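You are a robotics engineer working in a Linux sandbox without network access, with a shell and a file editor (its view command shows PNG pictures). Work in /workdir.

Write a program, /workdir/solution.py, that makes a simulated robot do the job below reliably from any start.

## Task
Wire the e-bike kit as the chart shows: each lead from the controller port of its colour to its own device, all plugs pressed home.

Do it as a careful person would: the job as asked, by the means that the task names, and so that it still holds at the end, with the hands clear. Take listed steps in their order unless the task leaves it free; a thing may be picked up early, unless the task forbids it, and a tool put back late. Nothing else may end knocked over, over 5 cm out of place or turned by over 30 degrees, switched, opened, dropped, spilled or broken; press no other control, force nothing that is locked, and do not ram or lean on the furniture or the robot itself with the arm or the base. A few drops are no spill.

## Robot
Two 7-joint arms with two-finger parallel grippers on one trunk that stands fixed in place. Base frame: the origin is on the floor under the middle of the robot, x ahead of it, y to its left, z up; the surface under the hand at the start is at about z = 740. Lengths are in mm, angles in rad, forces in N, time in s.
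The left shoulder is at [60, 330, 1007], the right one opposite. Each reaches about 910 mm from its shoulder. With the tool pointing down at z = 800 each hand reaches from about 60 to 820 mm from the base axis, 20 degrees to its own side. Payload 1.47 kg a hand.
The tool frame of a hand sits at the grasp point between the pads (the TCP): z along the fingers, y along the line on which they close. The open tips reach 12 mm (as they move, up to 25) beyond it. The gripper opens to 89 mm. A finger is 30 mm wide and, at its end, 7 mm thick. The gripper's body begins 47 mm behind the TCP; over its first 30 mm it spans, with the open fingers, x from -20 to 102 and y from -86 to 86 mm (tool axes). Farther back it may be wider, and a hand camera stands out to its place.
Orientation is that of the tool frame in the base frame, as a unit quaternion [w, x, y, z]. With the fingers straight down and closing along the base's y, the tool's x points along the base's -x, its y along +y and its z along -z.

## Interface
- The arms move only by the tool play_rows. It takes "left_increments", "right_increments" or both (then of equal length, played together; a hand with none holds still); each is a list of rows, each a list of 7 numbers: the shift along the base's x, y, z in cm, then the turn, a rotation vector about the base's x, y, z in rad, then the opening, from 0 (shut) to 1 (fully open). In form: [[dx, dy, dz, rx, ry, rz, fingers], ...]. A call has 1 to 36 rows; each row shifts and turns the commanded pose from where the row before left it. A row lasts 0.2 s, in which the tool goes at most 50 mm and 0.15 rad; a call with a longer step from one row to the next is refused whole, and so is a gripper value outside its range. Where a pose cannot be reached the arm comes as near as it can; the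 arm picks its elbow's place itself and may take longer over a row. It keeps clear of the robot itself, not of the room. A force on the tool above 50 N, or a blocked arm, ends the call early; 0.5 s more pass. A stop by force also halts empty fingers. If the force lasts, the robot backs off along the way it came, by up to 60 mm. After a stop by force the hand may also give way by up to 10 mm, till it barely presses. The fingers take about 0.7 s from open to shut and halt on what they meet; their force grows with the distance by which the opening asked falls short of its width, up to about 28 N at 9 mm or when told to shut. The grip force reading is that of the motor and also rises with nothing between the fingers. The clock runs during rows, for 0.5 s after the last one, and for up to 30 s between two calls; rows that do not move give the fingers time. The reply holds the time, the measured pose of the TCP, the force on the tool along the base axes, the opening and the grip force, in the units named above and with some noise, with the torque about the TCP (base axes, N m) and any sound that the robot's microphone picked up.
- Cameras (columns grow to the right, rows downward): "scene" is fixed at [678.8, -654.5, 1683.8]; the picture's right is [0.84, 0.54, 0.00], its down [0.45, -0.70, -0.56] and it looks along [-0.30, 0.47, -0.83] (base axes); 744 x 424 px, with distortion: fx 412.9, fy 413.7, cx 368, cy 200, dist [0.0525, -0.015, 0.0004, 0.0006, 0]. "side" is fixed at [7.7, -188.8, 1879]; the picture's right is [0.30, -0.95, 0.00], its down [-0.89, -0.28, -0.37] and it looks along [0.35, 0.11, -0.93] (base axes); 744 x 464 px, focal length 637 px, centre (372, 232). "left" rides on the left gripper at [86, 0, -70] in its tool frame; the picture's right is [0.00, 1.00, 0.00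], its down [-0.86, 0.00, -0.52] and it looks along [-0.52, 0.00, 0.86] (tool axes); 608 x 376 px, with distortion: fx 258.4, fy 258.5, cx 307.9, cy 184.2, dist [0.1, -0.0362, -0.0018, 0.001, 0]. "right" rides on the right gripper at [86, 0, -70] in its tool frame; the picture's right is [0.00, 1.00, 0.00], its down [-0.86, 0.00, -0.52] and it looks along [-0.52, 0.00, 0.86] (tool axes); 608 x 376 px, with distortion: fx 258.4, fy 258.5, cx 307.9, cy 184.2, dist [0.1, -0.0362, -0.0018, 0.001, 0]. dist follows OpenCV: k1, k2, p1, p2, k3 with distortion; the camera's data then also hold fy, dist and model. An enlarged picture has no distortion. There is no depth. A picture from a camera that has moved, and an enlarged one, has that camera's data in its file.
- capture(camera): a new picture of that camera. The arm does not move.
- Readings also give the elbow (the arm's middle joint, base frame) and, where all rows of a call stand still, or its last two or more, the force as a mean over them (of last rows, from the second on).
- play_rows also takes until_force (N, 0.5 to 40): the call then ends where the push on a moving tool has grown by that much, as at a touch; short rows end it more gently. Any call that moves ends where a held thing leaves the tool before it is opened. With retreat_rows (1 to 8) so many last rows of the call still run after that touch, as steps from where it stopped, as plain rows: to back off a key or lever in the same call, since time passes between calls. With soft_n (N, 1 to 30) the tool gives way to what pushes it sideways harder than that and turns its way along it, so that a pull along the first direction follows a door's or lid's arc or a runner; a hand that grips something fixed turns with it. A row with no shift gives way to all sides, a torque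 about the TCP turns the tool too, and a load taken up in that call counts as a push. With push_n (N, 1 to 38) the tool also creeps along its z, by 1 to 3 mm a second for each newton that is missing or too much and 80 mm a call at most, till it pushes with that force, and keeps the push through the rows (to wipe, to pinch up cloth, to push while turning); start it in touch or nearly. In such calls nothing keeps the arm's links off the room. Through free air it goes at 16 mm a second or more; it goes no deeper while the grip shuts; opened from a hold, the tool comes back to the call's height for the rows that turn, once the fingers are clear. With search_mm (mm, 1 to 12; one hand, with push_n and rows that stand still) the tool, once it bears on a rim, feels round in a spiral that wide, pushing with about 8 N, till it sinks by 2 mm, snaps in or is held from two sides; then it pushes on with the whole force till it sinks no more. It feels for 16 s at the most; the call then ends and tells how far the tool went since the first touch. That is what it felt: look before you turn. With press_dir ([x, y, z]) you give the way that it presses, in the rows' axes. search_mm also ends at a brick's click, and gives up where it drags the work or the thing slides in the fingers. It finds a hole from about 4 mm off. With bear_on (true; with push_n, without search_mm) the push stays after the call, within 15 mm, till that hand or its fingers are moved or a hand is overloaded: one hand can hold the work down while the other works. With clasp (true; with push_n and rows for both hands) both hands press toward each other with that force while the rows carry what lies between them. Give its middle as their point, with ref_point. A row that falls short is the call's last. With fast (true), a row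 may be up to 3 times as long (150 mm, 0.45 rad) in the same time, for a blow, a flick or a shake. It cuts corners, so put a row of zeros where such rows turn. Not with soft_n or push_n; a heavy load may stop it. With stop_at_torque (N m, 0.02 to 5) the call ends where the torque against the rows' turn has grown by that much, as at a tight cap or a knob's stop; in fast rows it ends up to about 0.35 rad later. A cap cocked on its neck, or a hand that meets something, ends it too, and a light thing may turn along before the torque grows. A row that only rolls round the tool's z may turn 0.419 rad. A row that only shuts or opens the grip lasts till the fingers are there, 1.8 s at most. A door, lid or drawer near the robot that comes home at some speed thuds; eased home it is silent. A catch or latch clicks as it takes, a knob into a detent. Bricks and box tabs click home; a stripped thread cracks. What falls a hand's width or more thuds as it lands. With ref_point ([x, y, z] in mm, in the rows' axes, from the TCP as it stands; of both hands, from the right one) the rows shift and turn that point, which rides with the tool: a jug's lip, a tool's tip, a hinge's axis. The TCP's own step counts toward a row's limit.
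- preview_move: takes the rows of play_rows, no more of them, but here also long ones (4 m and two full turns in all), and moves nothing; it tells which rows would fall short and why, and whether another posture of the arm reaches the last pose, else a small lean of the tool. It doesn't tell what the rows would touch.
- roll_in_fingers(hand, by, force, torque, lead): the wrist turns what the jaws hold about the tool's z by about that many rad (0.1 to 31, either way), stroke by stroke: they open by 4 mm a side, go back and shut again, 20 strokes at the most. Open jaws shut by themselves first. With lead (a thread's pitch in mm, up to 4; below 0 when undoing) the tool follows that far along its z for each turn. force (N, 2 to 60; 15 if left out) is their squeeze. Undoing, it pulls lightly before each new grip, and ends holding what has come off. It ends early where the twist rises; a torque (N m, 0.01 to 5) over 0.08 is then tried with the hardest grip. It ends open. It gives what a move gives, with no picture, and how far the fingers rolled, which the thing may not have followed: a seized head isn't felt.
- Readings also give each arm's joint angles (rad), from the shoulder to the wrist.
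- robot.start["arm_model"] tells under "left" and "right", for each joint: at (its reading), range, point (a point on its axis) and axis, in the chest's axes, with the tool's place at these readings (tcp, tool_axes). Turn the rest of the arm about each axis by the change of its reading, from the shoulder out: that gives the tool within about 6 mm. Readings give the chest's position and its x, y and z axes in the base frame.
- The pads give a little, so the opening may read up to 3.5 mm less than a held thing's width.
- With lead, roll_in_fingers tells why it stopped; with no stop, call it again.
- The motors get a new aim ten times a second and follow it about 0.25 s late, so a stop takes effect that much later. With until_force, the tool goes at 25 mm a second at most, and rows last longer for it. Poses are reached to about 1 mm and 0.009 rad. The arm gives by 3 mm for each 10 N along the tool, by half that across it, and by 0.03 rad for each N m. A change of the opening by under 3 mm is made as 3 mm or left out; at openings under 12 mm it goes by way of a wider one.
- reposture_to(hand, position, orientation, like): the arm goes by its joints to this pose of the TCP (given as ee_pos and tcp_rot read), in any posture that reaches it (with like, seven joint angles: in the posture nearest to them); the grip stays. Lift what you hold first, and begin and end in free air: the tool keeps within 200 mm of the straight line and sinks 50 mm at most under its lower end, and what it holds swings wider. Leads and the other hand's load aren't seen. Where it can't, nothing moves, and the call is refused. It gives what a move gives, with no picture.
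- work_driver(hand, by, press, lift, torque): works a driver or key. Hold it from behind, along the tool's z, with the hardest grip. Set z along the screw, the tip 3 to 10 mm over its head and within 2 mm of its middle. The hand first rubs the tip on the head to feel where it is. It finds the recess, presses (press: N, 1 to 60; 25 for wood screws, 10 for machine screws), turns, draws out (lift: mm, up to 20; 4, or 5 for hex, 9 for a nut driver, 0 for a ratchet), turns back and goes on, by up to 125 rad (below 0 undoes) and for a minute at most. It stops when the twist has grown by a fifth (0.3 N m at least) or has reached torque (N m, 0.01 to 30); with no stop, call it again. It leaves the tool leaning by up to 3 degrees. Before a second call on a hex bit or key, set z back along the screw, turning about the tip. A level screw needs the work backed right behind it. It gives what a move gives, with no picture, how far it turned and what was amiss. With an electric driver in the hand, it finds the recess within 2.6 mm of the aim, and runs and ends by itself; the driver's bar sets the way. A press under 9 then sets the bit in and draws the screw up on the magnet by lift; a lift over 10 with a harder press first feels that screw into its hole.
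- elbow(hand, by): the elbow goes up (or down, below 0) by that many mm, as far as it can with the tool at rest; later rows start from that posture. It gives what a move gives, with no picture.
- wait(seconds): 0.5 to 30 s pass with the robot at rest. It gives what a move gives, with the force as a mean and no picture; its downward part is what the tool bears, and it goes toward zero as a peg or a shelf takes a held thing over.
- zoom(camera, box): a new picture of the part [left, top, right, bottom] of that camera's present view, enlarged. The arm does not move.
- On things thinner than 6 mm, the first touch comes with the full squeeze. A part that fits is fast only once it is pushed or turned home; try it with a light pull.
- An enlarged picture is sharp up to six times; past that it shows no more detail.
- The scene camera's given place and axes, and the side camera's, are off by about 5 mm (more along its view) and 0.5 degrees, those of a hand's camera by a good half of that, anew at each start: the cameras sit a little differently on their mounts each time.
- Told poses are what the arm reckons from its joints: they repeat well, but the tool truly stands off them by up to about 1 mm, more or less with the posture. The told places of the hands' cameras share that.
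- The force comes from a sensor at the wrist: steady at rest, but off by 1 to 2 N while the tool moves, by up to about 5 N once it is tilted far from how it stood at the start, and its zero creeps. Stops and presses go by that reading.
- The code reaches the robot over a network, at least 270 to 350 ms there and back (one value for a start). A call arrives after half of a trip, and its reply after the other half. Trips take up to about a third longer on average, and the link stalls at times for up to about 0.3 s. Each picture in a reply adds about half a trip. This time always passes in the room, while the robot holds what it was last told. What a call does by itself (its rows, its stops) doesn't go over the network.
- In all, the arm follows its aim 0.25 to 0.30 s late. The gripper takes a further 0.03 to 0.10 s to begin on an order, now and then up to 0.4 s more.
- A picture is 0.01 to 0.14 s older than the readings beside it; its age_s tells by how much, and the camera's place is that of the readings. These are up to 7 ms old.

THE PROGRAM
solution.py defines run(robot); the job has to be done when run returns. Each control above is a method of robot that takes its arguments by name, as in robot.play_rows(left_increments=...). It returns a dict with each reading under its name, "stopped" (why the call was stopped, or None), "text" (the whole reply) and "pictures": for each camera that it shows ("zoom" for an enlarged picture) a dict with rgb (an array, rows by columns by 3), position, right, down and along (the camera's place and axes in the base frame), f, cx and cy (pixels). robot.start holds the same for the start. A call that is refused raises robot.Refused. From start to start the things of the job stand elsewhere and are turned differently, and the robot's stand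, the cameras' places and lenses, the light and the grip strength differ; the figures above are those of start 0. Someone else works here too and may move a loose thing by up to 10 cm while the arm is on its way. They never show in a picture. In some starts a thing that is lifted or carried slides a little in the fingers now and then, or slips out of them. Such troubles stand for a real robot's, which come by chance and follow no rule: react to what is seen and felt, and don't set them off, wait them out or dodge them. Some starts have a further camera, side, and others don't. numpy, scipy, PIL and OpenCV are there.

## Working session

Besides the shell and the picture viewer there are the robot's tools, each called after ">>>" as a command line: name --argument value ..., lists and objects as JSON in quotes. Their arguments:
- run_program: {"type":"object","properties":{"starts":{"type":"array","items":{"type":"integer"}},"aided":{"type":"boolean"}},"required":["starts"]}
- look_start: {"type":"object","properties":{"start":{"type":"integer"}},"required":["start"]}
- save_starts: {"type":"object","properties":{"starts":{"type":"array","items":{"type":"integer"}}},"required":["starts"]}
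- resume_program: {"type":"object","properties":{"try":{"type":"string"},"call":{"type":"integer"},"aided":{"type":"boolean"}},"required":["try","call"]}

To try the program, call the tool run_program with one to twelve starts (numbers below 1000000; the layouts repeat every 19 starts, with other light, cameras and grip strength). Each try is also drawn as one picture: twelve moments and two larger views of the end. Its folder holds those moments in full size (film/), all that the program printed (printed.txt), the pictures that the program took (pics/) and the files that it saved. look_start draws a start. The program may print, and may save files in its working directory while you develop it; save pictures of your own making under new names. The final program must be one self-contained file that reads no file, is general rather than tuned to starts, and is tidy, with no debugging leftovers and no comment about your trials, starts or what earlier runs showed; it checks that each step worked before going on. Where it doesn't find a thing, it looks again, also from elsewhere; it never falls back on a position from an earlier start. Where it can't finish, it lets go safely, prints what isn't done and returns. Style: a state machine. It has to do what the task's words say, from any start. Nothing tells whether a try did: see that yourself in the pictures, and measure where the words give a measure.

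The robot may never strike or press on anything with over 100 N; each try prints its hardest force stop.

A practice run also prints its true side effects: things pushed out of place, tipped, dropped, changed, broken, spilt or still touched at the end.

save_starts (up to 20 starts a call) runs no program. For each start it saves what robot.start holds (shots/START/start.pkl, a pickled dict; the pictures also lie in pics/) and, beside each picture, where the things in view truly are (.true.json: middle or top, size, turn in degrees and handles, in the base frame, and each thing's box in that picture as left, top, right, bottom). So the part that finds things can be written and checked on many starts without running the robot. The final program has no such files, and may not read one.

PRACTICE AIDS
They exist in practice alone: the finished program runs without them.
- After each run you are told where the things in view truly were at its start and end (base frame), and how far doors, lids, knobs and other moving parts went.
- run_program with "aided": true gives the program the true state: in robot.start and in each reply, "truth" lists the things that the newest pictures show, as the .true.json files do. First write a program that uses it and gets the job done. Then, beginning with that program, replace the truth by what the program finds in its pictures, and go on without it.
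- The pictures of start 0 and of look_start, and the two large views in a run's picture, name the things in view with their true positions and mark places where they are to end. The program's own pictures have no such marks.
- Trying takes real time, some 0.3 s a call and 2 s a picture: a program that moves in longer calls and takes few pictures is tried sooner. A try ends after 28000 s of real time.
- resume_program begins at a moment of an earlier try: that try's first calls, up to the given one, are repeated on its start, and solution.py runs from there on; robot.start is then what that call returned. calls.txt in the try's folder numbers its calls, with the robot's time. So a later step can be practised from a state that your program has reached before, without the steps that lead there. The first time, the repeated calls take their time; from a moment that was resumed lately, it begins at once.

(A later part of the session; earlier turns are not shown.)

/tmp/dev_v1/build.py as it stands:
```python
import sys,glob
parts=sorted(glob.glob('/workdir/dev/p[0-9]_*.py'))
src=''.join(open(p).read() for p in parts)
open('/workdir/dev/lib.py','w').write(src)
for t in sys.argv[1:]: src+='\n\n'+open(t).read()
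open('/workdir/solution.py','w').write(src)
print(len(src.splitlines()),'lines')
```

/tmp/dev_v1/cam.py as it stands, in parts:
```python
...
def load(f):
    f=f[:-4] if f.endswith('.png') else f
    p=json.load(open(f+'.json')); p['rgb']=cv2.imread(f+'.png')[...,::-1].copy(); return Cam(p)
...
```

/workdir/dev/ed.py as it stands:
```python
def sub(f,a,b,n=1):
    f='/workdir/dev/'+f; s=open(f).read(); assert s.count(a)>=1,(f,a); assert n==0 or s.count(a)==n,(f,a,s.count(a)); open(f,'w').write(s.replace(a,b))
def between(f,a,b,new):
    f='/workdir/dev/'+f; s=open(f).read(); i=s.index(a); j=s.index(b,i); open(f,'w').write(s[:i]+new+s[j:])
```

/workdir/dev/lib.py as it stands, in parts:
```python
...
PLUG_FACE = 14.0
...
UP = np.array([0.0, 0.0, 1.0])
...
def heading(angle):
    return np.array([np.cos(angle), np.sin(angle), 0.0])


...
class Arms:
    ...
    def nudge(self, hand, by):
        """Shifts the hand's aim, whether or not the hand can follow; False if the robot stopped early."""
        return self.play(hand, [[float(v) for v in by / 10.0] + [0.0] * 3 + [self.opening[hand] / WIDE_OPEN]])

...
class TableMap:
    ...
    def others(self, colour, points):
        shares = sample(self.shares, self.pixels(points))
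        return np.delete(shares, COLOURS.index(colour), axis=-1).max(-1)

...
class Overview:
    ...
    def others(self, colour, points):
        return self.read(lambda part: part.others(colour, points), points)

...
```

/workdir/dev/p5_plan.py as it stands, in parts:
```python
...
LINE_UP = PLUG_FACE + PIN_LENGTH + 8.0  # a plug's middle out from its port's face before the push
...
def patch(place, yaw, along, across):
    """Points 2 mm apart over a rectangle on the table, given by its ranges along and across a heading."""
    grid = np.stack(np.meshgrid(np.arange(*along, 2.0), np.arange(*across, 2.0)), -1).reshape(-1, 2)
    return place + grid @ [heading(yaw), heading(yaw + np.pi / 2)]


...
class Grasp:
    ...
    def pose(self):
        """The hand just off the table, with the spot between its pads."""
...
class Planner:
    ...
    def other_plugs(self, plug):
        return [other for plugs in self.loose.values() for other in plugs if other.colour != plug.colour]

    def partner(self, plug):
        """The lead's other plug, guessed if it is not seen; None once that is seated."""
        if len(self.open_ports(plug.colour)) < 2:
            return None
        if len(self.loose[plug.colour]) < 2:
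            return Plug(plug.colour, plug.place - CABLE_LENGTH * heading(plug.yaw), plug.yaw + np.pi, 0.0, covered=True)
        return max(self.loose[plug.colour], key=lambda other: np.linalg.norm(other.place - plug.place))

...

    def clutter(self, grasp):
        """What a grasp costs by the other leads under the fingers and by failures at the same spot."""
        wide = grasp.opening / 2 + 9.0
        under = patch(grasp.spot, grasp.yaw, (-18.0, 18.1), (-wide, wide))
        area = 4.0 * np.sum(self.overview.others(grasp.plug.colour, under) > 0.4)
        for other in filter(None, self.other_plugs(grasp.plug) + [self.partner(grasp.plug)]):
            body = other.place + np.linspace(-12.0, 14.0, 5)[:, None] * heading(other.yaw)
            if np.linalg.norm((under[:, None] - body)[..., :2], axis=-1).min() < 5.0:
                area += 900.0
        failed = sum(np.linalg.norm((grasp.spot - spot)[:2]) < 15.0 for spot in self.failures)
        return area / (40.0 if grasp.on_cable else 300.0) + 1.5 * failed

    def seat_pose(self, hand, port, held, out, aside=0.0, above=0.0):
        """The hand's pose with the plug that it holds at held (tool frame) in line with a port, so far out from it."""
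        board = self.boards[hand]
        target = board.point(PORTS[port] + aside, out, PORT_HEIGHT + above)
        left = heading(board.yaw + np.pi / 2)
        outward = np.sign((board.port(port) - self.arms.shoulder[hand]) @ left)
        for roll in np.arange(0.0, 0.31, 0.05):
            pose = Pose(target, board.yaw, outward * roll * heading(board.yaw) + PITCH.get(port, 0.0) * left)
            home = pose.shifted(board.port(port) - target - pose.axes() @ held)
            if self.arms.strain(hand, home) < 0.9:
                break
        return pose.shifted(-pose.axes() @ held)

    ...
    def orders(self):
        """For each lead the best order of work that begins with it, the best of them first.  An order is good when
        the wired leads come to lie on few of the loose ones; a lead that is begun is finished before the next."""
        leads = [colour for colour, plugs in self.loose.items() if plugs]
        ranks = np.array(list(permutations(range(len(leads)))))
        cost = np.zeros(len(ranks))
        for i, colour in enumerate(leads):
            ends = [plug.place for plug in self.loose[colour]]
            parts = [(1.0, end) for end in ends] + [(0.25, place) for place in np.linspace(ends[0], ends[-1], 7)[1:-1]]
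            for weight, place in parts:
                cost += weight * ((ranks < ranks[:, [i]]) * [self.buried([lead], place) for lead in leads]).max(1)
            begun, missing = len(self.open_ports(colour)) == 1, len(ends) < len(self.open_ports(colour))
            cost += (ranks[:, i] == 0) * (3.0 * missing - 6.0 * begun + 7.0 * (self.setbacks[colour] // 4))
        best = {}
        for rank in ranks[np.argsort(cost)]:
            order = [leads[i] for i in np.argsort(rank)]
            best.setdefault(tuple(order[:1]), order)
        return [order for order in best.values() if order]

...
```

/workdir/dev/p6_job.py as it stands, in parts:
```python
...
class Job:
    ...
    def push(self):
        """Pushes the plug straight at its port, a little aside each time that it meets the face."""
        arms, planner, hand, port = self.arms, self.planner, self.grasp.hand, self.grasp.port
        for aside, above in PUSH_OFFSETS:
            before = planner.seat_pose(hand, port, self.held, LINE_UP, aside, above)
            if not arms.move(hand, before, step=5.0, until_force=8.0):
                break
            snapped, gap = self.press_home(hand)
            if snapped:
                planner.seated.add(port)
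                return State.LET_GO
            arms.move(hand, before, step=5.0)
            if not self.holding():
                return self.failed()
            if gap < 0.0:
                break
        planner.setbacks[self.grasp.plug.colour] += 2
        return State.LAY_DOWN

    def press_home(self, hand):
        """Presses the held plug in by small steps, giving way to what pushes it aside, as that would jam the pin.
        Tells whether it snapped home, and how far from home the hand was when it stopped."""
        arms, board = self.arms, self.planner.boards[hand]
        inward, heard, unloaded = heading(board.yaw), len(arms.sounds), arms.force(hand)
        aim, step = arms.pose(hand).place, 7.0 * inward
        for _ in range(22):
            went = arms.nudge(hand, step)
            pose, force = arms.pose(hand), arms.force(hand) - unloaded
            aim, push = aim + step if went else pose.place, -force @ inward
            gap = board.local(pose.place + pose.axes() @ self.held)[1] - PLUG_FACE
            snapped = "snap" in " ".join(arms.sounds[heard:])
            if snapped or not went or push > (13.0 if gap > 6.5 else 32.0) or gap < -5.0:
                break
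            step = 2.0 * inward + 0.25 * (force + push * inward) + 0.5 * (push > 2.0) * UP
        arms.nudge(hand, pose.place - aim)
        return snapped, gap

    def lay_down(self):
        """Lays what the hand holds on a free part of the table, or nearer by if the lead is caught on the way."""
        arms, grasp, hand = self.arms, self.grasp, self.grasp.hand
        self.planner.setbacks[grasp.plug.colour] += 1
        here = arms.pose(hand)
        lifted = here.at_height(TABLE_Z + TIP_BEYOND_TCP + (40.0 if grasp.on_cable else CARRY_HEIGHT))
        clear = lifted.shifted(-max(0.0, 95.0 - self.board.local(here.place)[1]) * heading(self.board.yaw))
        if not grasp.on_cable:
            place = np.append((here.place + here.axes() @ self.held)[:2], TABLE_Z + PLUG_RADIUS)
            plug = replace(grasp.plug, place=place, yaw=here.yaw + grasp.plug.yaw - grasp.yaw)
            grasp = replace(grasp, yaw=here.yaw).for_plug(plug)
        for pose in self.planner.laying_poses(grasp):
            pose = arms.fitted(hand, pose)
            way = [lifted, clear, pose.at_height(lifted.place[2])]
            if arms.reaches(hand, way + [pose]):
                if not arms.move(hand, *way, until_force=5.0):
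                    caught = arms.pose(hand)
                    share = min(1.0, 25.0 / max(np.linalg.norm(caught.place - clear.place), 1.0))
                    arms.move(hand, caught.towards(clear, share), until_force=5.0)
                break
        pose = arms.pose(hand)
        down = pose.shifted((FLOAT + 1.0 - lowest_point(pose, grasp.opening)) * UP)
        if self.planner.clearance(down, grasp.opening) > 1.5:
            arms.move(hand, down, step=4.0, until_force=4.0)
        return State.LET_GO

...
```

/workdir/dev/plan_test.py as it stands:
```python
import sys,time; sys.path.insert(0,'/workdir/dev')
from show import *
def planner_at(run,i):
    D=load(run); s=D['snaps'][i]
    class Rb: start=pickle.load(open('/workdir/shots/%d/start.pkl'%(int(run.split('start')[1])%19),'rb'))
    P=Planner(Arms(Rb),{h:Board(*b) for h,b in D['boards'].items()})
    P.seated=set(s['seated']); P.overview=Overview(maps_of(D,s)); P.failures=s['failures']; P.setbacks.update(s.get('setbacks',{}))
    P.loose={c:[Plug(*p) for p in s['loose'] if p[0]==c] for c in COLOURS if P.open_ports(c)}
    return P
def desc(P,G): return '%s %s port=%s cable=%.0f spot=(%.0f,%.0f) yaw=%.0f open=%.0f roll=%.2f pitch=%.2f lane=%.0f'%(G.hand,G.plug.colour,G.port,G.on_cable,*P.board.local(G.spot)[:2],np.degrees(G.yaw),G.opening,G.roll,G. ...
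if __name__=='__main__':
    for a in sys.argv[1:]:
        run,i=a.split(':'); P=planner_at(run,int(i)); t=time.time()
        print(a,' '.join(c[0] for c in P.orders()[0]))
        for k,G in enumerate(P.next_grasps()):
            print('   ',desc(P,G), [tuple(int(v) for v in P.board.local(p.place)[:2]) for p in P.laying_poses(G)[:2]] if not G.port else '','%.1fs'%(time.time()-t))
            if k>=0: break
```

```bash
cd /workdir && grep -n "TROUBLE push" runs/017_*/trace.txt | head -20; L=$(grep -n "TROUBLE push" runs/017_start4/trace.txt | head -1 | cut -d: -f1); sed -n "$((L-62)),$((L))p" runs/017_start4/trace.txt | cut -c1-110
```

```text
runs/017_start3/trace.txt:133:   TROUBLE push -> LAY_DOWN 
runs/017_start3/trace.txt:223:   TROUBLE push -> LAY_DOWN 
runs/017_start3/trace.txt:723:   TROUBLE push -> LAY_DOWN 
runs/017_start3/trace.txt:954:   TROUBLE push -> LAY_DOWN 
runs/017_start4/trace.txt:511:   TROUBLE push -> LAY_DOWN 
runs/017_start4/trace.txt:880:   TROUBLE push -> LAY_DOWN 
runs/017_start4/trace.txt:973:   TROUBLE push -> LAY_DOWN 
runs/017_start4/trace.txt:1065:   TROUBLE push -> LAY_DOWN 
runs/017_start5/trace.txt:97:   TROUBLE push -> LAY_DOWN 
runs/017_start5/trace.txt:395:   TROUBLE push -> LAY_DOWN 
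runs/017_start5/trace.txt:915:   TROUBLE push -> LAY_DOWN 
runs/017_start5/trace.txt:1028:   TROUBLE push -> LAY_DOWN 
== PUSH #323
     #324 t768 r n1 uf=8.0 -> (-329,37,55.4) F[-0.2, 1.0, 0.0] w14.4 j7 -0.40  
     #325 t769 r n1 uf=None -> (-329,31,55.1) F[-1.5, 2.0, -1.7] w14.4 j7 -0.41  
     #326 t770 r n1 uf=None -> (-329,30,54.9) F[-5.5, 1.6, 1.8] w14.4 j7 -0.41  
     #327 t771 r n1 uf=None -> (-329,29,55.0) F[-6.3, 1.6, 1.1] w14.4 j7 -0.41  
     #328 t772 r n1 uf=None -> (-329,28,55.0) F[-8.6, 1.3, 0.5] w14.4 j7 -0.40  
     #329 t774 r n1 uf=None -> (-329,28,55.3) F[-11.0, 1.2, 1.5] w14.4 j7 -0.40  
     #330 t775 r n1 uf=None -> (-329,27,55.3) F[-12.7, 1.9, 1.1] w14.4 j7 -0.40  
     #331 t776 r n1 uf=None -> (-329,26,55.6) F[-15.3, 1.2, 0.9] w14.4 j7 -0.40  
     #332 t777 r n1 uf=None -> (-330,27,55.0) F[-0.6, 2.6, -2.4] w14.4 j7 -0.41  
     #333 t779 r n3 uf=None -> (-331,36,56.2) F[0.3, 0.5, -0.2] w13.9 j7 -0.40  
     #334 t780 r n1 uf=8.0 -> (-330,37,58.0) F[0.1, 0.7, -0.3] w13.9 j7 -0.41  
     #335 t781 r n1 uf=None -> (-329,32,57.4) F[-3.0, 0.4, -0.5] w13.9 j7 -0.40  
     #336 t782 r n1 uf=None -> (-329,30,56.1) F[-3.0, 0.8, -2.6] w13.9 j7 -0.40  
     #337 t784 r n1 uf=None -> (-329,29,56.5) F[-5.6, 0.9, -1.2] w13.9 j7 -0.40  
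     #338 t785 r n1 uf=None -> (-330,28,56.4) F[-7.4, 1.8, -1.4] w13.9 j7 -0.40  
     #339 t786 r n1 uf=None -> (-329,28,56.4) F[-8.4, 1.0, -1.1] w13.9 j7 -0.40  
     #340 t787 r n1 uf=None -> (-329,27,56.5) F[-12.2, 1.9, 0.8] w13.9 j7 -0.40  
     #341 t788 r n1 uf=None -> (-329,27,56.6) F[-16.1, 1.8, 1.2] w13.9 j7 -0.39  
     #342 t789 r n1 uf=None -> (-329,27,56.0) F[-1.0, 0.6, -1.8] w13.9 j7 -0.40  
     #343 t791 r n3 uf=None -> (-330,36,59.4) F[0.0, 0.5, -0.1] w13.9 j7 -0.40  
     #344 t792 r n2 uf=8.0 -> (-331,38,52.2) F[0.3, 0.8, 0.0] w13.9 j7 -0.40  
     #345 t794 r n1 uf=None -> (-331,32,52.2) F[-2.7, 0.4, 0.9] w13.9 j7 -0.40  
     #346 t795 r n1 uf=None -> (-331,32,51.7) F[-5.7, 1.0, 0.6] w13.9 j7 -0.40  
     #347 t796 r n1 uf=None -> (-331,32,51.8) F[-9.5, 1.3, 1.7] w13.9 j7 -0.40  
     #348 t797 r n1 uf=None -> (-331,32,51.9) F[-14.4, 2.2, 4.4] w13.9 j7 -0.40  
     #349 t798 r n1 uf=None -> (-331,32,51.7) F[-2.6, 0.1, 0.2] w13.9 j7 -0.40  
     #350 t800 r n2 uf=None -> (-330,36,52.3) F[0.2, 0.9, -0.1] w13.9 j7 -0.41  
     #351 t801 r n1 uf=8.0 -> (-328,37,55.5) F[-0.1, 0.8, -0.2] w13.9 j7 -0.38  
     #352 t802 r n1 uf=None -> (-328,31,55.2) F[-1.7, -0.1, 0.0] w13.9 j7 -0.38  
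     #353 t803 r n1 uf=None -> (-329,30,55.3) F[-4.3, -1.6, 1.8] w13.9 j7 -0.38  
     #354 t804 r n1 uf=None -> (-329,29,55.5) F[-7.7, -0.9, 1.7] w13.9 j7 -0.38  
     #355 t806 r n1 uf=None -> (-329,28,55.5) F[-8.0, -0.1, 0.7] w13.9 j7 -0.38  
     #356 t807 r n1 uf=None -> (-329,27,55.8) F[-10.6, 0.2, 0.2] w13.9 j7 -0.39  
     #357 t808 r n1 uf=None -> (-329,27,55.6) F[-12.9, 1.0, 1.5] w13.9 j7 -0.39  
     #358 t809 r n1 uf=None -> (-329,26,55.8) F[-15.3, 0.5, 1.4] w13.9 j7 -0.38  
     #359 t810 r n1 uf=None -> (-329,27,55.2) F[0.5, -1.9, -2.0] w13.9 j7 -0.39  
     #360 t812 r n3 uf=None -> (-326,36,55.5) F[-0.1, 0.7, -0.3] w13.9 j7 -0.39  
     #361 t813 r n2 uf=8.0 -> (-334,38,55.7) F[0.4, 0.7, -0.2] w13.9 j7 -0.42  
     #362 t814 r n1 uf=None -> (-333,32,55.4) F[-3.1, 0.2, 0.6] w13.9 j7 -0.42  
     #363 t815 r n1 uf=None -> (-333,32,55.1) F[-6.7, 0.5, 1.4] w13.9 j7 -0.42  
     #364 t816 r n1 uf=None -> (-333,32,55.2) F[-9.4, 1.1, 1.8] w13.9 j7 -0.41  
     #365 t818 r n1 uf=None -> (-333,32,55.4) F[-12.6, 1.6, 2.1] w13.9 j7 -0.41  
     #366 t819 r n1 uf=None -> (-333,32,55.5) F[-15.8, 1.5, 1.8] w13.9 j7 -0.41  
     #367 t820 r n1 uf=None -> (-333,32,54.9) F[-2.6, 0.1, -0.5] w13.9 j7 -0.41  
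     #368 t821 r n1 uf=None -> (-332,37,55.5) F[0.1, 0.8, 0.0] w13.9 j7 -0.41  
     #369 t822 r n2 uf=8.0 -> (-330,37,61.8) F[0.0, 0.3, 0.1] w13.9 j7 -0.39  
     #370 t824 r n1 uf=None -> (-330,32,60.5) F[-3.7, 0.7, 0.6] w13.9 j7 -0.39  
     #371 t825 r n1 uf=None -> (-330,32,60.5) F[-7.8, 1.1, 2.0] w13.9 j7 -0.40  
     #372 t826 r n1 uf=None -> (-330,32,60.6) F[-11.2, 1.0, 2.8] w13.9 j7 -0.39  
     #373 t827 r n1 uf=None -> (-330,32,60.8) F[-14.6, 1.7, 0.8] w13.9 j7 -0.39  
     #374 t828 r n1 uf=None -> (-330,32,60.3) F[-1.0, 0.6, -0.5] w13.9 j7 -0.40  
     #375 t830 r n2 uf=None -> (-330,36,61.5) F[0.1, 0.4, -0.4] w13.9 j7 -0.40  
     #376 t831 r n3 uf=8.0 -> (-330,37,49.0) F[0.4, 0.4, 0.1] w13.9 j7 -0.40  
     #377 t832 r n1 uf=None -> (-330,32,48.4) F[-2.6, 1.0, 0.5] w13.9 j7 -0.41  
     #378 t834 r n1 uf=None -> (-330,31,48.5) F[-6.0, 1.2, 1.4] w13.9 j7 -0.41  
     #379 t835 r n1 uf=None -> (-330,31,48.6) F[-9.3, 1.0, 0.9] w13.9 j7 -0.40  
     #380 t836 r n1 uf=None -> (-330,31,48.7) F[-12.5, 0.5, 0.9] w13.9 j7 -0.40  
     #381 t837 r n1 uf=None -> (-330,31,48.8) F[-17.2, 1.5, 3.3] w13.9 j7 -0.40  
     #382 t838 r n1 uf=None -> (-330,32,48.5) F[-1.7, 0.4, -0.7] w13.9 j7 -0.40  
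     #383 t840 r n2 uf=None -> (-330,36,49.7) F[0.4, 0.5, 0.0] w13.9 j7 -0.42  
   PUSHED LAY_DOWN calls 60 grip 23.7
   TROUBLE push -> LAY_DOWN 
```

```bash
cd /workdir && cat dev/viz.py dev/mont.py dev/ed.py; python3 - <<'E'
import pickle
L=pickle.load(open('dev/layouts.pkl','rb'))
print(type(L), list(L)[:3] if isinstance(L,dict) else L[:1])
k=list(L)[0]
print(L[k] if isinstance(L,dict) else '')
E
```

```text
import cv2,numpy as np
from lib import *
def draw(maps,plugs,board,u=(-640,640),d=(-10,320),scale=1.0,marks=(),raw=True):
    us=np.arange(u[1],u[0],-1/scale); ds=np.arange(d[0],d[1],1/scale)
    P=board.point(us[None,:],ds[:,None],7.)
    O=Overview(maps)
    ch=[]
    for c in range(3):
        if raw: ch.append(O.read(lambda m:sample(np.ascontiguousarray(m.rgb[...,c]),m.pixels(P)),P))
        else: ch.append(O.read(lambda m:sample((m.shares@LEAD_RGB[:,c]).astype(np.float32),m.pixels(P)),P))
    im=np.clip(np.stack(ch[::-1],-1),0,255).astype(np.uint8).copy()
    def px(p):
        a,b,_=board.local(p); return (int(round((u[1]-a)*scale)),int(round((b-d[0])*scale)))
    for p in plugs:
        h,n=heading(p.yaw),heading(p.yaw+np.pi/2)
        pts=[p.place+a*h+b*n for a,b in((23,0),(14,10),(-22,10),(-22,-10),(14,-10))]
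        cv2.polylines(im,[np.array([px(q) for q in pts])],True,(0,0,0) if not p.covered else (255,0,255),1,cv2.LINE_AA)
        x,y=px(p.place); cv2.putText(im,'%s%d'%(p.colour[0],p.likeness*100),(x-12,y-13),0,.38,(255,255,0),1)
        for c in follow_cable(O,p.colour,p.place-PLUG_TAIL*heading(p.yaw),p.yaw+np.pi,120):
            if c is not None: cv2.circle(im,px(c[0]),1,(0,0,0),-1)
    for m in marks: cv2.drawMarker(im,px(m),(255,255,255),cv2.MARKER_CROSS,14,1)
    return im
import sys,cv2,numpy as np,glob
def mont(files,out,cols=2,scale=1.0,label=True):
    ims=[]
    for f in files:
        im=cv2.imread(f) if isinstance(f,str) else f.copy()
        if scale!=1: im=cv2.resize(im,None,fx=scale,fy=scale,interpolation=cv2.INTER_AREA if scale<1 else cv2.INTER_CUBIC)
        if label and isinstance(f,str): cv2.putText(im,f.split('/')[-1][:-4],(3,14),0,.5,(0,255,255),1)
        ims.append(im)
    H=max(i.shape[0] for i in ims);W=max(i.shape[1] for i in ims)
    rows=(len(ims)+cols-1)//cols
    o=np.zeros((rows*H,cols*W,3),np.uint8)
    for k,i in enumerate(ims): o[k//cols*H:k//cols*H+i.shape[0],k%cols*W:k%cols*W+i.shape[1]]=i
    cv2.imwrite(out,o)
if __name__=='__main__':
    mont(sys.argv[4:],sys.argv[1],int(sys.argv[2]),float(sys.argv[3]))
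def sub(f,a,b,n=1):
    f='/workdir/dev/'+f; s=open(f).read(); assert s.count(a)>=1,(f,a); assert n==0 or s.count(a)==n,(f,a,s.count(a)); open(f,'w').write(s.replace(a,b))
def between(f,a,b,new):
    f='/workdir/dev/'+f; s=open(f).read(); i=s.index(a); j=s.index(b,i); open(f,'w').write(s[:i]+new+s[j:])
<class 'dict'> [0, 1, 2]
(484.0, -30.0, {'red': [(66, 259), (429, 260)], 'white': [(-17, 59), (346, 69)], 'green': [(-63, 99), (-427, 99)], 'orange': [(-162, 45), (-526, 39)], 'purple': [(-19, 259), (-381, 231)], 'yellow': [(500, 131), (137, 174)], 'blue': [(-146, 182), (-499, 102)]})
```

```bash
cd /workdir/dev && python3 - <<'E'
from ed import *
between('p6_job.py','    def press_home(self, hand):','    def lay_down(self):','''    def press_home(self, hand):
        """Presses the held plug in by small steps, giving way to what pushes it aside, as that would jam the pin.
        Tells whether it snapped home, and whether the pin found the hole: there the push rises slowly."""
        arms, inward = self.arms, heading(self.planner.boards[hand].yaw)
        heard, unloaded, start = len(arms.sounds), arms.force(hand), arms.pose(hand).place
        aim, step, pushes, depths = start, 4.0 * inward, [0.0], [0.0]
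        for _ in range(22):
            snapped = "snap" in " ".join(arms.sounds[heard:])
            went = arms.nudge(hand, step)
            place, force = arms.pose(hand).place, arms.force(hand) - unloaded
            aim, push = aim + step if went else place, -force @ inward
            pushes.append(max(push, pushes[-1]))
            depths.append((place - start) @ inward)
            entered = depths[-1] - np.interp(2.5, pushes, depths) > 2.2
            if snapped or not went or push > (28.0 if entered else 11.0) or depths[-1] > LINE_UP - PLUG_FACE + 8.0:
                break
            step = 2.0 * inward + 0.25 * (force + push * inward) + 0.5 * (push > 2.0) * UP
        arms.nudge(hand, place - aim)
        return "snap" in " ".join(arms.sounds[heard:]), depths[-1] > LINE_UP - PLUG_FACE

''')
sub('p6_job.py','''            snapped, gap = self.press_home(hand)''','''            snapped, slid = self.press_home(hand)''')
sub('p6_job.py','''            if gap < 0.0:
                break''','''            if slid:
                break''')
sub('p6_job.py','''        Tells whether it snapped home, and whether the pin found the hole: there the push rises slowly."""''','''        The push rises slowly in the hole and fast on the face.  Tells whether the plug snapped home, and
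        whether the hand went so far that the plug must otherwise have slid in the fingers."""''')
sub('p5_plan.py','7.0 * (self.setbacks[colour] // 4)','7.0 * (self.setbacks[colour] // 6)')
between('p5_plan.py','    def clutter(self, grasp):','    def seat_pose(','''    def clutter(self, grasp):
        """What a grasp costs by the other leads under or between the fingers and by failures at the same spot."""
        wide = grasp.opening / 2 + 7.0

        def area(length, width):
            under = patch(grasp.spot, grasp.yaw, (-length, length + 0.1), (-width, width + 0.1))
            return 4.0 * np.sum(self.overview.others(grasp.plug.colour, under) > 0.4)

        cost = area(18.0, wide + 2.0) / (40.0 if grasp.on_cable else 300.0)
        if grasp.on_cable and area(16.0, grasp.opening / 2) > 12.0:
            cost += 8.0
        for other in filter(None, self.other_plugs(grasp.plug) + [self.partner(grasp.plug)]):
            body = other.place + np.linspace(-10.0, 12.0, 6)[:, None] * heading(other.yaw) - grasp.spot
            beyond = np.abs(body @ np.transpose([heading(grasp.yaw), heading(grasp.yaw + np.pi / 2)])) - [14.0, wide]
            gap = np.linalg.norm(np.maximum(beyond, 0.0), axis=1).min()
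            cost += np.interp(gap, [2.0, 4.0, 9.0], [20.0 if grasp.on_cable else 4.0, 2.0, 0.0])
        return cost + 1.5 * sum(np.linalg.norm((grasp.spot - spot)[:2]) < 15.0 for spot in self.failures)

''')
E
cd .. && python3 dev/build.py dev/t_trace.py && python3 dev/plan_test.py 017_start4:0 017_start5:0 017_start3:0
```

```text
1354 lines
017_start4:0 w g o y b p r
    left red port=None cable=0 spot=(153,210) yaw=-103 open=26 roll=0.00 pitch=0.00 lane=85 [(213, 214), (153, 239)] 0.3s
017_start5:0 w g o b y p r
    right white port=white cable=0 spot=(34,127) yaw=-108 open=26 roll=0.00 pitch=0.00 lane=220  0.3s
017_start3:0 w g o y r b p
    left yellow port=None cable=0 spot=(82,75) yaw=-74 open=26 roll=0.00 pitch=0.00 lane=85 [(52, 164), (52, 189)] 0.3s
```

>>> run_program --starts '[3,4,5,6,7,8,10,11,12,14,15,16]'

```text
start 3: the program ran to its end; ended at 1173 s after 581 calls; force stops 0; side effects: none; picture: runs/018_start3/film.png
truly, at the start (base frame, mm): red lead middle [331.0, 186.0, 743.0]; red plug middle [333.0, 4.0, 747.0], turned -177.0 degrees; red plug middle [314.0, 367.0, 747.0], turned 3.0 degrees; green lead middle [523.0, -269.0, 743.0]; green plug middle [530.0, -87.0, 747.0], turned -4.0 degrees; green plug middle [501.0, -449.0, 747.0], turned 175.0 degrees; white lead middle [531.0, 160.0, 743.0]; white plug middle [548.0, -21.0, 747.0], turned -173.0 degrees; white plug middle [500.0, 339.0, 747.0], turned 8.0 degrees; purple lead middle [395.0, -370.0, 743.0]; purple plug middle [370.0, -190.0, 747.0], turned 6.0 degrees; purple plug middle [406.0, -551.0, 747.0], turned -175.0 degrees; orange lead middle [470.0, -217.0, 743.0]; orange plug middle [465.0, -35.0, 747.0], turned 0.0 degrees; orange plug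 middle [462.0, -399.0, 747.0], turned 179.0 degrees; yellow lead middle [471.0, 221.0, 743.0]
truly, at the end (base frame, mm): red lead middle [509.0, 220.0, 769.0]; red plug middle [572.0, 78.0, 776.0], turned -92.0 degrees; red plug middle [572.0, 362.0, 776.0], turned -87.0 degrees; green lead middle [494.0, 129.0, 771.0]; green plug middle [572.0, 255.0, 776.0], turned 96.0 degrees; green plug middle [572.0, 6.0, 776.0], turned -90.0 degrees; white lead middle [472.0, 103.0, 759.0]; white plug middle [572.0, 42.0, 776.0], turned 92.0 degrees; white plug middle [572.0, 165.0, 776.0], turned -82.0 degrees; purple lead middle [475.0, -137.0, 758.0]; purple plug middle [572.0, -66.0, 776.0], turned 93.0 degrees; purple plug middle [572.0, -210.0, 776.0], turned -90.0 degrees; orange lead middle [498.0, -158.0, 766.0]; orange plug middle [572.0, -30.0, 776.0], turned -90.0 degrees; orange plug middle [572.0, -285.0, 776.0], turned 102.0 degrees; yellow lead middle [497.0, -231.0, 767.0]
All seven leads are wired.

start 4: the program ran to its end; ended at 1478 s after 673 calls; force stops 0; side effects: none; picture: runs/018_start4/film.png
truly, at the start (base frame, mm): red lead middle [415.0, 243.0, 743.0]; red plug middle [371.0, 66.0, 747.0], turned 168.0 degrees; red plug middle [444.0, 422.0, 747.0], turned -11.0 degrees; green lead middle [524.0, -300.0, 743.0]; green plug middle [554.0, -121.0, 747.0], turned -11.0 degrees; green plug middle [480.0, -477.0, 747.0], turned 168.0 degrees; white lead middle [545.0, 223.0, 743.0]; white plug middle [550.0, 41.0, 748.0], turned -21.0 degrees; white plug middle [538.0, 405.0, 747.0], turned 175.0 degrees; purple lead middle [373.0, -398.0, 743.0]; purple plug middle [363.0, -217.0, 747.0], turned 4.0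 degrees; purple plug middle [389.0, -580.0, 747.0], turned -176.0 degrees; orange lead middle [477.0, -379.0, 743.0]; orange plug middle [512.0, -200.0, 747.0], turned -8.0 degrees; orange plug middle [458.0, -559.0, 747.0], turned 171.0 degrees; yellow lead middle [520.0, 52.0, 744.0]
truly, at the end (base frame, mm): red lead middle [508.0, 167.0, 771.0]; red plug middle [572.0, 28.0, 776.0], turned -90.0 degrees; red plug middle [572.0, 312.0, 776.0], turned -95.0 degrees; green lead middle [513.0, 87.0, 768.0]; green plug middle [572.0, -44.0, 776.0], turned 90.0 degrees; green plug middle [571.0, 205.0, 776.0], turned -86.0 degrees; white lead middle [484.0, 39.0, 758.0]; white plug middle [572.0, -8.0, 776.0], turned 89.0 degrees; white plug middle [572.0, 115.0, 776.0], turned 90.0 degrees; purple lead middle [474.0, -190.0, 760.0]; purple plug middle [572.0, -116.0, 776.0], turned -97.0 degrees; purple plug middle [572.0, -260.0, 776.0], turned -96.0 degrees; orange lead middle [498.0, -207.0, 759.0]; orange plug middle [572.0, -80.0, 776.0], turned -83.0 degrees; orange plug middle [572.0, -335.0, 776.0], turned -88.0 degrees; yellow lead middle [498.0, -282.0, 764.0]
All seven leads are wired.

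start 5: the program ran to its end; ended at 1112 s after 513 calls; force stops 0; side effects: none; picture: runs/018_start5/film.png
truly, at the start (base frame, mm): red lead middle [400.0, -78.0, 743.0]; red plug middle [361.0, -255.0, 747.0], turned 170.0 degrees; red plug middle [424.0, 102.0, 747.0], turned -10.0 degrees; green lead middle [599.0, -655.0, 744.0]; green plug middle [614.0, -474.0, 747.0], turned -1.0 degrees; green plug middle [603.0, -837.0, 747.0], turned 178.0 degrees; white lead middle [565.0, -179.0, 743.0]; white plug middle [509.0, -352.0, 747.0], turned -107.0 degrees; white plug middle [607.0, -2.0, 747.0], turned -15.0 degrees; purple lead middle [460.0, -726.0, 743.0]; purple plug middle [413.0, -551.0, 747.0], turned 13.0 degrees; purple plug middle [493.0, -905.0, 747.0], turned -168.0 degrees; orange lead middle [594.0, -554.0, 743.0]; orange plug middle [559.0, -375.0, 747.0], turned 9.0 degrees; orange plug middle [614.0, -735.0, 747.0], turned -172.0 degrees; yellow lead middle [501.0, -254.0, 743.0]
truly, at the end (base frame, mm): red lead middle [559.0, -130.0, 770.0]; red plug middle [622.0, -272.0, 776.0], turned -93.0 degrees; red plug middle [622.0, 12.0, 776.0], turned -86.0 degrees; green lead middle [549.0, -220.0, 761.0]; green plug middle [622.0, -95.0, 776.0], turned -85.0 degrees; green plug middle [622.0, -344.0, 776.0], turned -78.0 degrees; white lead middle [523.0, -244.0, 761.0]; white plug middle [622.0, -308.0, 776.0], turned -89.0 degrees; white plug middle [622.0, -185.0, 776.0], turned -89.0 degrees; purple lead middle [524.0, -488.0, 759.0]; purple plug middle [622.0, -416.0, 776.0], turned 157.0 degrees; purple plug middle [622.0, -560.0, 776.0], turned -92.0 degrees; orange lead middle [549.0,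 -508.0, 759.0]; orange plug middle [622.0, -380.0, 776.0], turned -114.0 degrees; orange plug middle [622.0, -635.0, 776.0], turned -87.0 degrees; yellow lead middle [547.0, -582.0, 767.0]
All seven leads are wired.

start 6: the program ran to its end; ended at 1414 s after 683 calls; force stops 0; side effects: none; picture: runs/018_start6/film.png
truly, at the start (base frame, mm): red lead middle [346.0, 150.0, 743.0]; red plug middle [357.0, -31.0, 747.0], turned -175.0 degrees; red plug middle [321.0, 331.0, 747.0], turned 6.0 degrees; green lead middle [487.0, -296.0, 743.0]; green plug middle [442.0, -119.0, 747.0], turned 12.0 degrees; green plug middle [517.0, -475.0, 747.0], turned -169.0 degrees; white lead middle [483.0, 206.0, 744.0]; white plug middle [493.0, 24.0, 747.0], turned -175.0 degrees; white plug middle [459.0, 386.0, 747.0], turned -4.0 degrees; purple lead middle [292.0, -289.0, 743.0]; purple plug middle [293.0, -107.0, 747.0], turned -2.0 degrees; purple plug middle [276.0, -470.0, 747.0], turned 177.0 degrees; orange lead middle [409.0, -303.0, 743.0]; orange plug middle [406.0, -121.0, 747.0], turned -1.0 degrees; orange plug middle [409.0, -486.0, 747.0], turned -174.0 degrees; yellow lead middle [449.0, 275.0, 743.0]
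truly, at the end (base frame, mm): red lead middle [458.0, 219.0, 766.0]; red plug middle [522.0, 78.0, 776.0], turned -105.0 degrees; red plug middle [522.0, 362.0, 776.0], turned -88.0 degrees; green lead middle [445.0, 131.0, 762.0]; green plug middle [522.0, 255.0, 776.0], turned -86.0 degrees; green plug middle [522.0, 6.0, 776.0], turned -92.0 degrees; white lead middle [424.0, 107.0, 755.0]; white plug middle [522.0, 42.0, 776.0], turned 94.0 degrees; white plug middle [522.0, 165.0, 776.0], turned 78.0 degrees; purple lead middle [424.0, -138.0, 762.0]; purple plug middle [522.0, -66.0, 776.0], turned -95.0 degrees; purple plug middle [522.0, -210.0, 776.0], turned -88.0 degrees; orange lead middle [447.0, -158.0, 760.0]; orange plug middle [522.0, -30.0, 776.0], turned -89.0 degrees; orange plug middle [522.0, -285.0, 776.0], turned -95.0 degrees; yellow lead middle [412.0, 200.0, 750.0]
Not plugged in: yellow, throttle

start 7: the program ran to its end; ended at 1614 s after 795 calls; force stops 0; side effects: none; picture: runs/018_start7/film.png
truly, at the start (base frame, mm): red lead middle [414.0, 371.0, 744.0]; red plug middle [346.0, 200.0, 747.0], turned 165.0 degrees; red plug middle [465.0, 545.0, 747.0], turned -16.0 degrees; green lead middle [486.0, -222.0, 743.0]; green plug middle [484.0, -40.0, 747.0], turned -1.0 degrees; green plug middle [474.0, -403.0, 747.0], turned 178.0 degrees; white lead middle [442.0, 265.0, 743.0]; white plug middle [435.0, 83.0, 747.0], turned 180.0 degrees; white plug middle [435.0, 447.0, 747.0], turned -14.0 degrees; purple lead middle [374.0, -336.0, 743.0]; purple plug middle [318.0, -167.0, 751.0], turned 147.0 degrees; purple plug middle [408.0, -514.0, 747.0], turned -164.0 degrees; orange lead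 middle [415.0, -167.0, 743.0]; orange plug middle [434.0, 14.0, 747.0], turned -8.0 degrees; orange plug middle [383.0, -346.0, 747.0], turned 172.0 degrees; yellow lead middle [401.0, 224.0, 743.0]
truly, at the end (base frame, mm): red lead middle [459.0, 270.0, 769.0]; red plug middle [522.0, 128.0, 776.0], turned -92.0 degrees; red plug middle [522.0, 412.0, 776.0], turned -90.0 degrees; green lead middle [517.0, 17.0, 766.0]; green plug middle [520.0, 58.0, 747.0], turned 179.0 degrees; green plug middle [522.0, 56.0, 776.0], turned 93.0 degrees; white lead middle [423.0, 151.0, 759.0]; white plug middle [522.0, 92.0, 776.0], turned -102.0 degrees; white plug middle [522.0, 215.0, 776.0], turned -87.0 degrees; purple lead middle [433.0, -80.0, 770.0]; purple plug middle [522.0, -16.0, 776.0], turned -90.0 degrees; purple plug middle [522.0, -160.0, 776.0], turned -89.0 degrees; orange lead middle [452.0, -107.0, 759.0]; orange plug middle [522.0, 20.0, 776.0], turned -87.0 degrees; orange plug middle [522.0, -235.0, 776.0], turned -89.0 degrees; yellow lead middle [460.0, -179.0, 768.0]
Not plugged in: display

start 8: the program ran to its end; ended at 1623 s after 740 calls; force stops 0; side effects: none; picture: runs/018_start8/film.png
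truly, at the start (base frame, mm): red lead middle [400.0, 256.0, 745.0]; red plug middle [348.0, 82.0, 747.0], turned 165.0 degrees; red plug middle [434.0, 434.0, 747.0], turned -13.0 degrees; green lead middle [474.0, -365.0, 743.0]; green plug middle [480.0, -183.0, 747.0], turned -4.0 degrees; green plug middle [454.0, -546.0, 747.0], turned 176.0 degrees; white lead middle [516.0, 248.0, 743.0]; white plug middle [519.0, 57.0, 747.0], turned 174.0 degrees; white plug middle [554.0, 419.0, 747.0], turned -6.0 degrees; purple lead middle [335.0, -394.0, 744.0]; purple plug middle [316.0, -216.0, 748.0], turned -24.0 degrees; purple plug middle [328.0, -574.0, 747.0], turned 180.0 degrees; orange lead middle [345.0, -330.0, 743.0]; orange plug middle [275.0, -167.0, 747.0], turned 28.0 degrees; orange plug middle [398.0, -503.0, 747.0], turned -159.0 degrees; yellow lead middle [391.0, 205.0, 744.0]
truly, at the end (base frame, mm): red lead middle [460.0, 170.0, 766.0]; red plug middle [522.0, 28.0, 776.0], turned -81.0 degrees; red plug middle [522.0, 312.0, 776.0], turned -89.0 degrees; green lead middle [488.0, -136.0, 804.0]; green plug middle [470.0, -163.0, 767.0], turned -132.0 degrees; green plug middle [513.0, -55.0, 748.0], turned 26.0 degrees; white lead middle [516.0, 248.0, 743.0]; white plug middle [519.0, 57.0, 747.0], turned 174.0 degrees; white plug middle [554.0, 419.0, 747.0], turned -6.0 degrees; purple lead middle [424.0, -188.0, 761.0]; purple plug middle [522.0, -116.0, 776.0], turned 108.0 degrees; purple plug middle [522.0, -260.0, 776.0], turned -89.0 degrees; orange lead middle [471.0, -202.0, 769.0]; orange plug middle [522.0, -80.0, 776.0], turned -86.0 degrees; orange plug middle [521.0, -334.0, 776.0], turned -114.0 degrees; yellow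 lead middle [458.0, -284.0, 757.0]
Not plugged in: white, green, headlamp, display

start 10: the program ran to its end; ended at 1038 s after 505 calls; force stops 0; side effects: none; picture: runs/018_start10/film.png
truly, at the start (base frame, mm): red lead middle [302.0, 233.0, 743.0]; red plug middle [287.0, 52.0, 747.0], turned 177.0 degrees; red plug middle [303.0, 415.0, 747.0], turned -2.0 degrees; green lead middle [480.0, -216.0, 743.0]; green plug middle [462.0, -34.0, 747.0], turned 4.0 degrees; green plug middle [483.0, -397.0, 747.0], turned -177.0 degrees; white lead middle [393.0, 237.0, 743.0]; white plug middle [327.0, 68.0, 747.0], turned 161.0 degrees; white plug middle [446.0, 412.0, 747.0], turned -19.0 degrees; purple lead middle [321.0, -296.0, 743.0]; purple plug middle [299.0, -116.0, 747.0], turned 5.0 degrees; purple plug middle [328.0, -478.0, 747.0], turned -176.0 degrees; orange lead middle [389.0, -187.0, 743.0]; orange plug middle [385.0, -5.0, 747.0], turned 0.0 degrees; orange plug middle [380.0, -368.0, 747.0], turned 179.0 degrees; yellow lead middle [469.0, 371.0, 743.0]
truly, at the end (base frame, mm): red lead middle [459.0, 270.0, 773.0]; red plug middle [522.0, 128.0, 776.0], turned 76.0 degrees; red plug middle [522.0, 412.0, 776.0], turned 94.0 degrees; green lead middle [448.0, 182.0, 767.0]; green plug middle [521.0, 305.0, 776.0], turned -115.0 degrees; green plug middle [522.0, 56.0, 776.0], turned -90.0 degrees; white lead middle [425.0, 170.0, 758.0]; white plug middle [522.0, 92.0, 776.0], turned -113.0 degrees; white plug middle [522.0, 215.0, 776.0], turned -85.0 degrees; purple lead middle [424.0, -88.0, 760.0]; purple plug middle [522.0, -16.0, 776.0], turned 84.0 degrees; purple plug middle [522.0, -160.0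, 776.0], turned -87.0 degrees; orange lead middle [448.0, -108.0, 761.0]; orange plug middle [522.0, 20.0, 776.0], turned 95.0 degrees; orange plug middle [522.0, -235.0, 776.0], turned -89.0 degrees; yellow lead middle [448.0, -181.0, 764.0]
All seven leads are wired.

start 11: the program ran to its end; ended at 1400 s after 688 calls; force stops 0; side effects: none; picture: runs/018_start11/film.png
truly, at the start (base frame, mm): red lead middle [482.0, 252.0, 743.0]; red plug middle [441.0, 75.0, 747.0], turned 169.0 degrees; red plug middle [509.0, 432.0, 747.0], turned -10.0 degrees; green lead middle [610.0, -280.0, 747.0]; green plug middle [586.0, -93.0, 747.0], turned 0.0 degrees; green plug middle [583.0, -457.0, 747.0], turned 179.0 degrees; white lead middle [568.0, 163.0, 743.0]; white plug middle [593.0, -17.0, 747.0], turned -170.0 degrees; white plug middle [528.0, 340.0, 747.0], turned 11.0 degrees; purple lead middle [366.0, -322.0, 743.0]; purple plug middle [364.0, -140.0, 747.0], turned -1.0 degrees; purple plug middle [354.0, -503.0, 747.0], turned 178.0 degrees; orange lead middle [525.0, -393.0, 743.0]; orange plug middle [506.0, -212.0, 747.0], turned 4.0 degrees; orange plug middle [529.0, -575.0, 747.0], turned -177.0 degrees; yellow lead middle [498.0, 57.0, 743.0]
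truly, at the end (base frame, mm): red lead middle [560.0, 170.0, 767.0]; red plug middle [622.0, 28.0, 776.0], turned 92.0 degrees; red plug middle [622.0, 312.0, 776.0], turned -82.0 degrees; green lead middle [548.0, 95.0, 766.0]; green plug middle [622.0, 205.0, 776.0], turned 87.0 degrees; green plug middle [621.0, -44.0, 777.0], turned -58.0 degrees; white lead middle [525.0, 45.0, 755.0]; white plug middle [622.0, -8.0, 776.0], turned 92.0 degrees; white plug middle [622.0, 114.0, 776.0], turned -87.0 degrees; purple lead middle [524.0, -188.0, 760.0]; purple plug middle [622.0, -116.0, 776.0], turned 83.0 degrees; purple plug middle [622.0, -260.0, 776.0], turned -88.0 degrees; orange lead middle [548.0, -207.0, 759.0]; orange plug middle [622.0, -80.0, 776.0], turned -64.0 degrees; orange plug middle [622.0, -335.0, 776.0], turned -95.0 degrees; yellow lead middle [587.0, -252.0, 775.0]
All seven leads are wired.

start 12: the program ran to its end; ended at 1606 s after 774 calls; force stops 0; side effects: none; picture: runs/018_start12/film.png
truly, at the start (base frame, mm): red lead middle [428.0, 259.0, 743.0]; red plug middle [394.0, 80.0, 747.0], turned 176.0 degrees; red plug middle [460.0, 439.0, 747.0], turned -11.0 degrees; green lead middle [563.0, -299.0, 745.0]; green plug middle [557.0, -120.0, 747.0], turned -173.0 degrees; green plug middle [547.0, -479.0, 747.0], turned -8.0 degrees; white lead middle [558.0, 209.0, 743.0]; white plug middle [570.0, 27.0, 747.0], turned -174.0 degrees; white plug middle [533.0, 389.0, 747.0], turned 6.0 degrees; purple lead middle [469.0, -230.0, 743.0]; purple plug middle [512.0, -54.0, 747.0], turned -16.0 degrees; purple plug middle [412.0, -403.0, 747.0], turned 164.0 degrees; orange lead middle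 [547.0, -402.0, 744.0]; orange plug middle [510.0, -226.0, 747.0], turned 13.0 degrees; orange plug middle [575.0, -582.0, 747.0], turned -164.0 degrees; yellow lead middle [443.0, 143.0, 743.0]
truly, at the end (base frame, mm): red lead middle [562.0, 164.0, 764.0]; red plug middle [622.0, 28.0, 776.0], turned -89.0 degrees; red plug middle [622.0, 311.0, 776.0], turned -88.0 degrees; green lead middle [546.0, 78.0, 762.0]; green plug middle [622.0, 205.0, 776.0], turned 90.0 degrees; white lead middle [551.0, 4.0, 762.0]; white plug middle [621.0, -9.0, 776.0], turned 94.0 degrees; white plug middle [622.0, 115.0, 776.0], turned -83.0 degrees; purple lead middle [519.0, -237.0, 751.0]; purple plug middle [622.0, -116.0, 776.0], turned -78.0 degrees; purple plug middle [493.0, -413.0, 747.0], turned -179.0 degrees; orange lead middle [560.0, -186.0, 765.0]; orange plug middle [622.0, -335.0, 776.0], turned -91.0 degrees; yellow lead middle [607.0, -288.0, 782.0]; yellow plug middle [622.0, -152.0, 776.0], turned 91.0 degrees; yellow plug middle [622.0, -410.0, 776.0], turned -89.0 degrees
Not plugged in: tail lamp

start 14: the program ran to its end; ended at 1231 s after 639 calls; force stops 0; side effects: none; picture: runs/018_start14/film.png
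truly, at the start (base frame, mm): red lead middle [288.0, 194.0, 743.0]; red plug middle [300.0, 13.0, 747.0], turned -174.0 degrees; red plug middle [262.0, 375.0, 747.0], turned 6.0 degrees; green lead middle [480.0, -276.0, 745.0]; green plug middle [509.0, -97.0, 747.0], turned -17.0 degrees; green plug middle [449.0, -455.0, 747.0], turned 174.0 degrees; white lead middle [449.0, 197.0, 743.0]; white plug middle [404.0, 21.0, 747.0], turned 167.0 degrees; white plug middle [481.0, 377.0, 747.0], turned -12.0 degrees; purple lead middle [309.0, -319.0, 743.0]; purple plug middle [293.0, -138.0, 747.0], turned 3.0 degrees; purple plug middle [311.0, -501.0, 747.0], turned -178.0 degrees; orange lead middle [498.0, -214.0, 743.0]; orange plug middle [476.0, -33.0, 747.0], turned 5.0 degrees; orange plug middle [504.0, -395.0, 747.0], turned -177.0 degrees; yellow lead middle [467.0, 92.0, 743.0]
truly, at the end (base frame, mm): red lead middle [459.0, 220.0, 767.0]; red plug middle [522.0, 78.0, 776.0], turned -92.0 degrees; red plug middle [522.0, 362.0, 776.0], turned -86.0 degrees; green lead middle [451.0, 136.0, 769.0]; green plug middle [522.0, 255.0, 775.0], turned -91.0 degrees; green plug middle [522.0, 6.0, 776.0], turned 89.0 degrees; white lead middle [423.0, 91.0, 758.0]; white plug middle [522.0, 42.0, 776.0], turned -92.0 degrees; white plug middle [522.0, 165.0, 776.0], turned -88.0 degrees; purple lead middle [424.0, -137.0, 760.0]; purple plug middle [522.0, -66.0, 776.0], turned -93.0 degrees; purple plug middle [522.0, -210.0, 775.0], turned -99.0 degrees; orange lead middle [450.0, -157.0, 758.0]; orange plug middle [522.0, -30.0, 776.0], turned 88.0 degrees; orange plug middle [522.0, -285.0, 776.0], turned -97.0 degrees; yellow lead middle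 [465.0, -236.0, 767.0]
All seven leads are wired.

start 15: the program ran to its end; ended at 1407 s after 661 calls; force stops 0; side effects: none; picture: runs/018_start15/film.png
truly, at the start (base frame, mm): red lead middle [400.0, 143.0, 743.0]; red plug middle [382.0, -38.0, 747.0], turned 176.0 degrees; red plug middle [402.0, 325.0, 747.0], turned -3.0 degrees; green lead middle [582.0, -400.0, 745.0]; green plug middle [540.0, -223.0, 747.0], turned 16.0 degrees; green plug middle [643.0, -572.0, 747.0], turned -164.0 degrees; white lead middle [508.0, 70.0, 743.0]; white plug middle [547.0, -107.0, 747.0], turned -166.0 degrees; white plug middle [454.0, 244.0, 747.0], turned 15.0 degrees; purple lead middle [414.0, -330.0, 743.0]; purple plug middle [404.0, -149.0, 747.0], turned 1.0 degrees; purple plug middle [410.0, -512.0, 747.0], turned -179.0 degrees; orange lead middle [584.0, -375.0, 743.0]; orange plug middle [585.0, -193.0, 747.0], turned -2.0 degrees; orange plug middle [568.0, -556.0, 747.0], turned 177.0 degrees; yellow lead middle [584.0, 170.0, 743.0]
truly, at the end (base frame, mm): red lead middle [571.0, 169.0, 764.0]; red plug middle [622.0, 28.0, 776.0], turned -99.0 degrees; red plug middle [622.0, 312.0, 776.0], turned -86.0 degrees; green lead middle [562.0, 93.0, 765.0]; green plug middle [622.0, -44.0, 776.0], turned 90.0 degrees; green plug middle [622.0, 205.0, 776.0], turned 90.0 degrees; white lead middle [524.0, 48.0, 757.0]; white plug middle [622.0, -8.0, 776.0], turned -93.0 degrees; white plug middle [622.0, 115.0, 776.0], turned -53.0 degrees; purple lead middle [524.0, -188.0, 760.0]; purple plug middle [622.0, -116.0, 776.0], turned -87.0 degrees; purple plug middle [622.0, -260.0, 776.0], turned -89.0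 degrees; orange lead middle [550.0, -207.0, 759.0]; orange plug middle [621.0, -80.0, 777.0], turned 94.0 degrees; orange plug middle [622.0, -335.0, 776.0], turned 90.0 degrees; yellow lead middle [550.0, -281.0, 765.0]
All seven leads are wired.

start 16: the program ran to its end; ended at 1292 s after 620 calls; force stops 0; side effects: none; picture: runs/018_start16/film.png
truly, at the start (base frame, mm): red lead middle [344.0, 230.0, 743.0]; red plug middle [330.0, 49.0, 747.0], turned 177.0 degrees; red plug middle [344.0, 412.0, 747.0], turned -2.0 degrees; green lead middle [533.0, -140.0, 743.0]; green plug middle [551.0, 41.0, 747.0], turned -8.0 degrees; green plug middle [500.0, -319.0, 747.0], turned 172.0 degrees; white lead middle [543.0, 349.0, 745.0]; white plug middle [544.0, 165.0, 747.0], turned 171.0 degrees; white plug middle [592.0, 525.0, 747.0], turned -9.0 degrees; purple lead middle [369.0, -156.0, 744.0]; purple plug middle [415.0, 20.0, 747.0], turned -15.0 degrees; purple plug middle [322.0, -331.0, 747.0], turned 165.0 degrees; orange lead middle [498.0, -244.0, 744.0]; orange plug middle [540.0, -68.0, 747.0], turned -13.0 degrees; orange plug middle [462.0, -423.0, 747.0], turned 167.0 degrees; yellow lead middle [493.0, 204.0, 743.0]
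truly, at the end (base frame, mm): red lead middle [511.0, 270.0, 764.0]; red plug middle [572.0, 128.0, 776.0], turned 101.0 degrees; red plug middle [572.0, 412.0, 776.0], turned -100.0 degrees; green lead middle [499.0, 185.0, 769.0]; green plug middle [572.0, 305.0, 776.0], turned 90.0 degrees; green plug middle [572.0, 56.0, 776.0], turned 90.0 degrees; white lead middle [472.0, 145.0, 759.0]; white plug middle [572.0, 92.0, 776.0], turned -89.0 degrees; white plug middle [572.0, 215.0, 776.0], turned -84.0 degrees; purple lead middle [474.0, -85.0, 762.0]; purple plug middle [572.0, -16.0, 776.0], turned 86.0 degrees; purple plug middle [572.0, -160.0, 776.0], turned -88.0 degrees; orange lead middle [497.0, -108.0, 761.0]; orange plug middle [572.0, 20.0, 776.0], turned -86.0 degrees; orange plug middle [571.0, -235.0, 776.0], turned -86.0 degrees; yellow lead middle [499.0, -181.0, 759.0]
All seven leads are wired.
```

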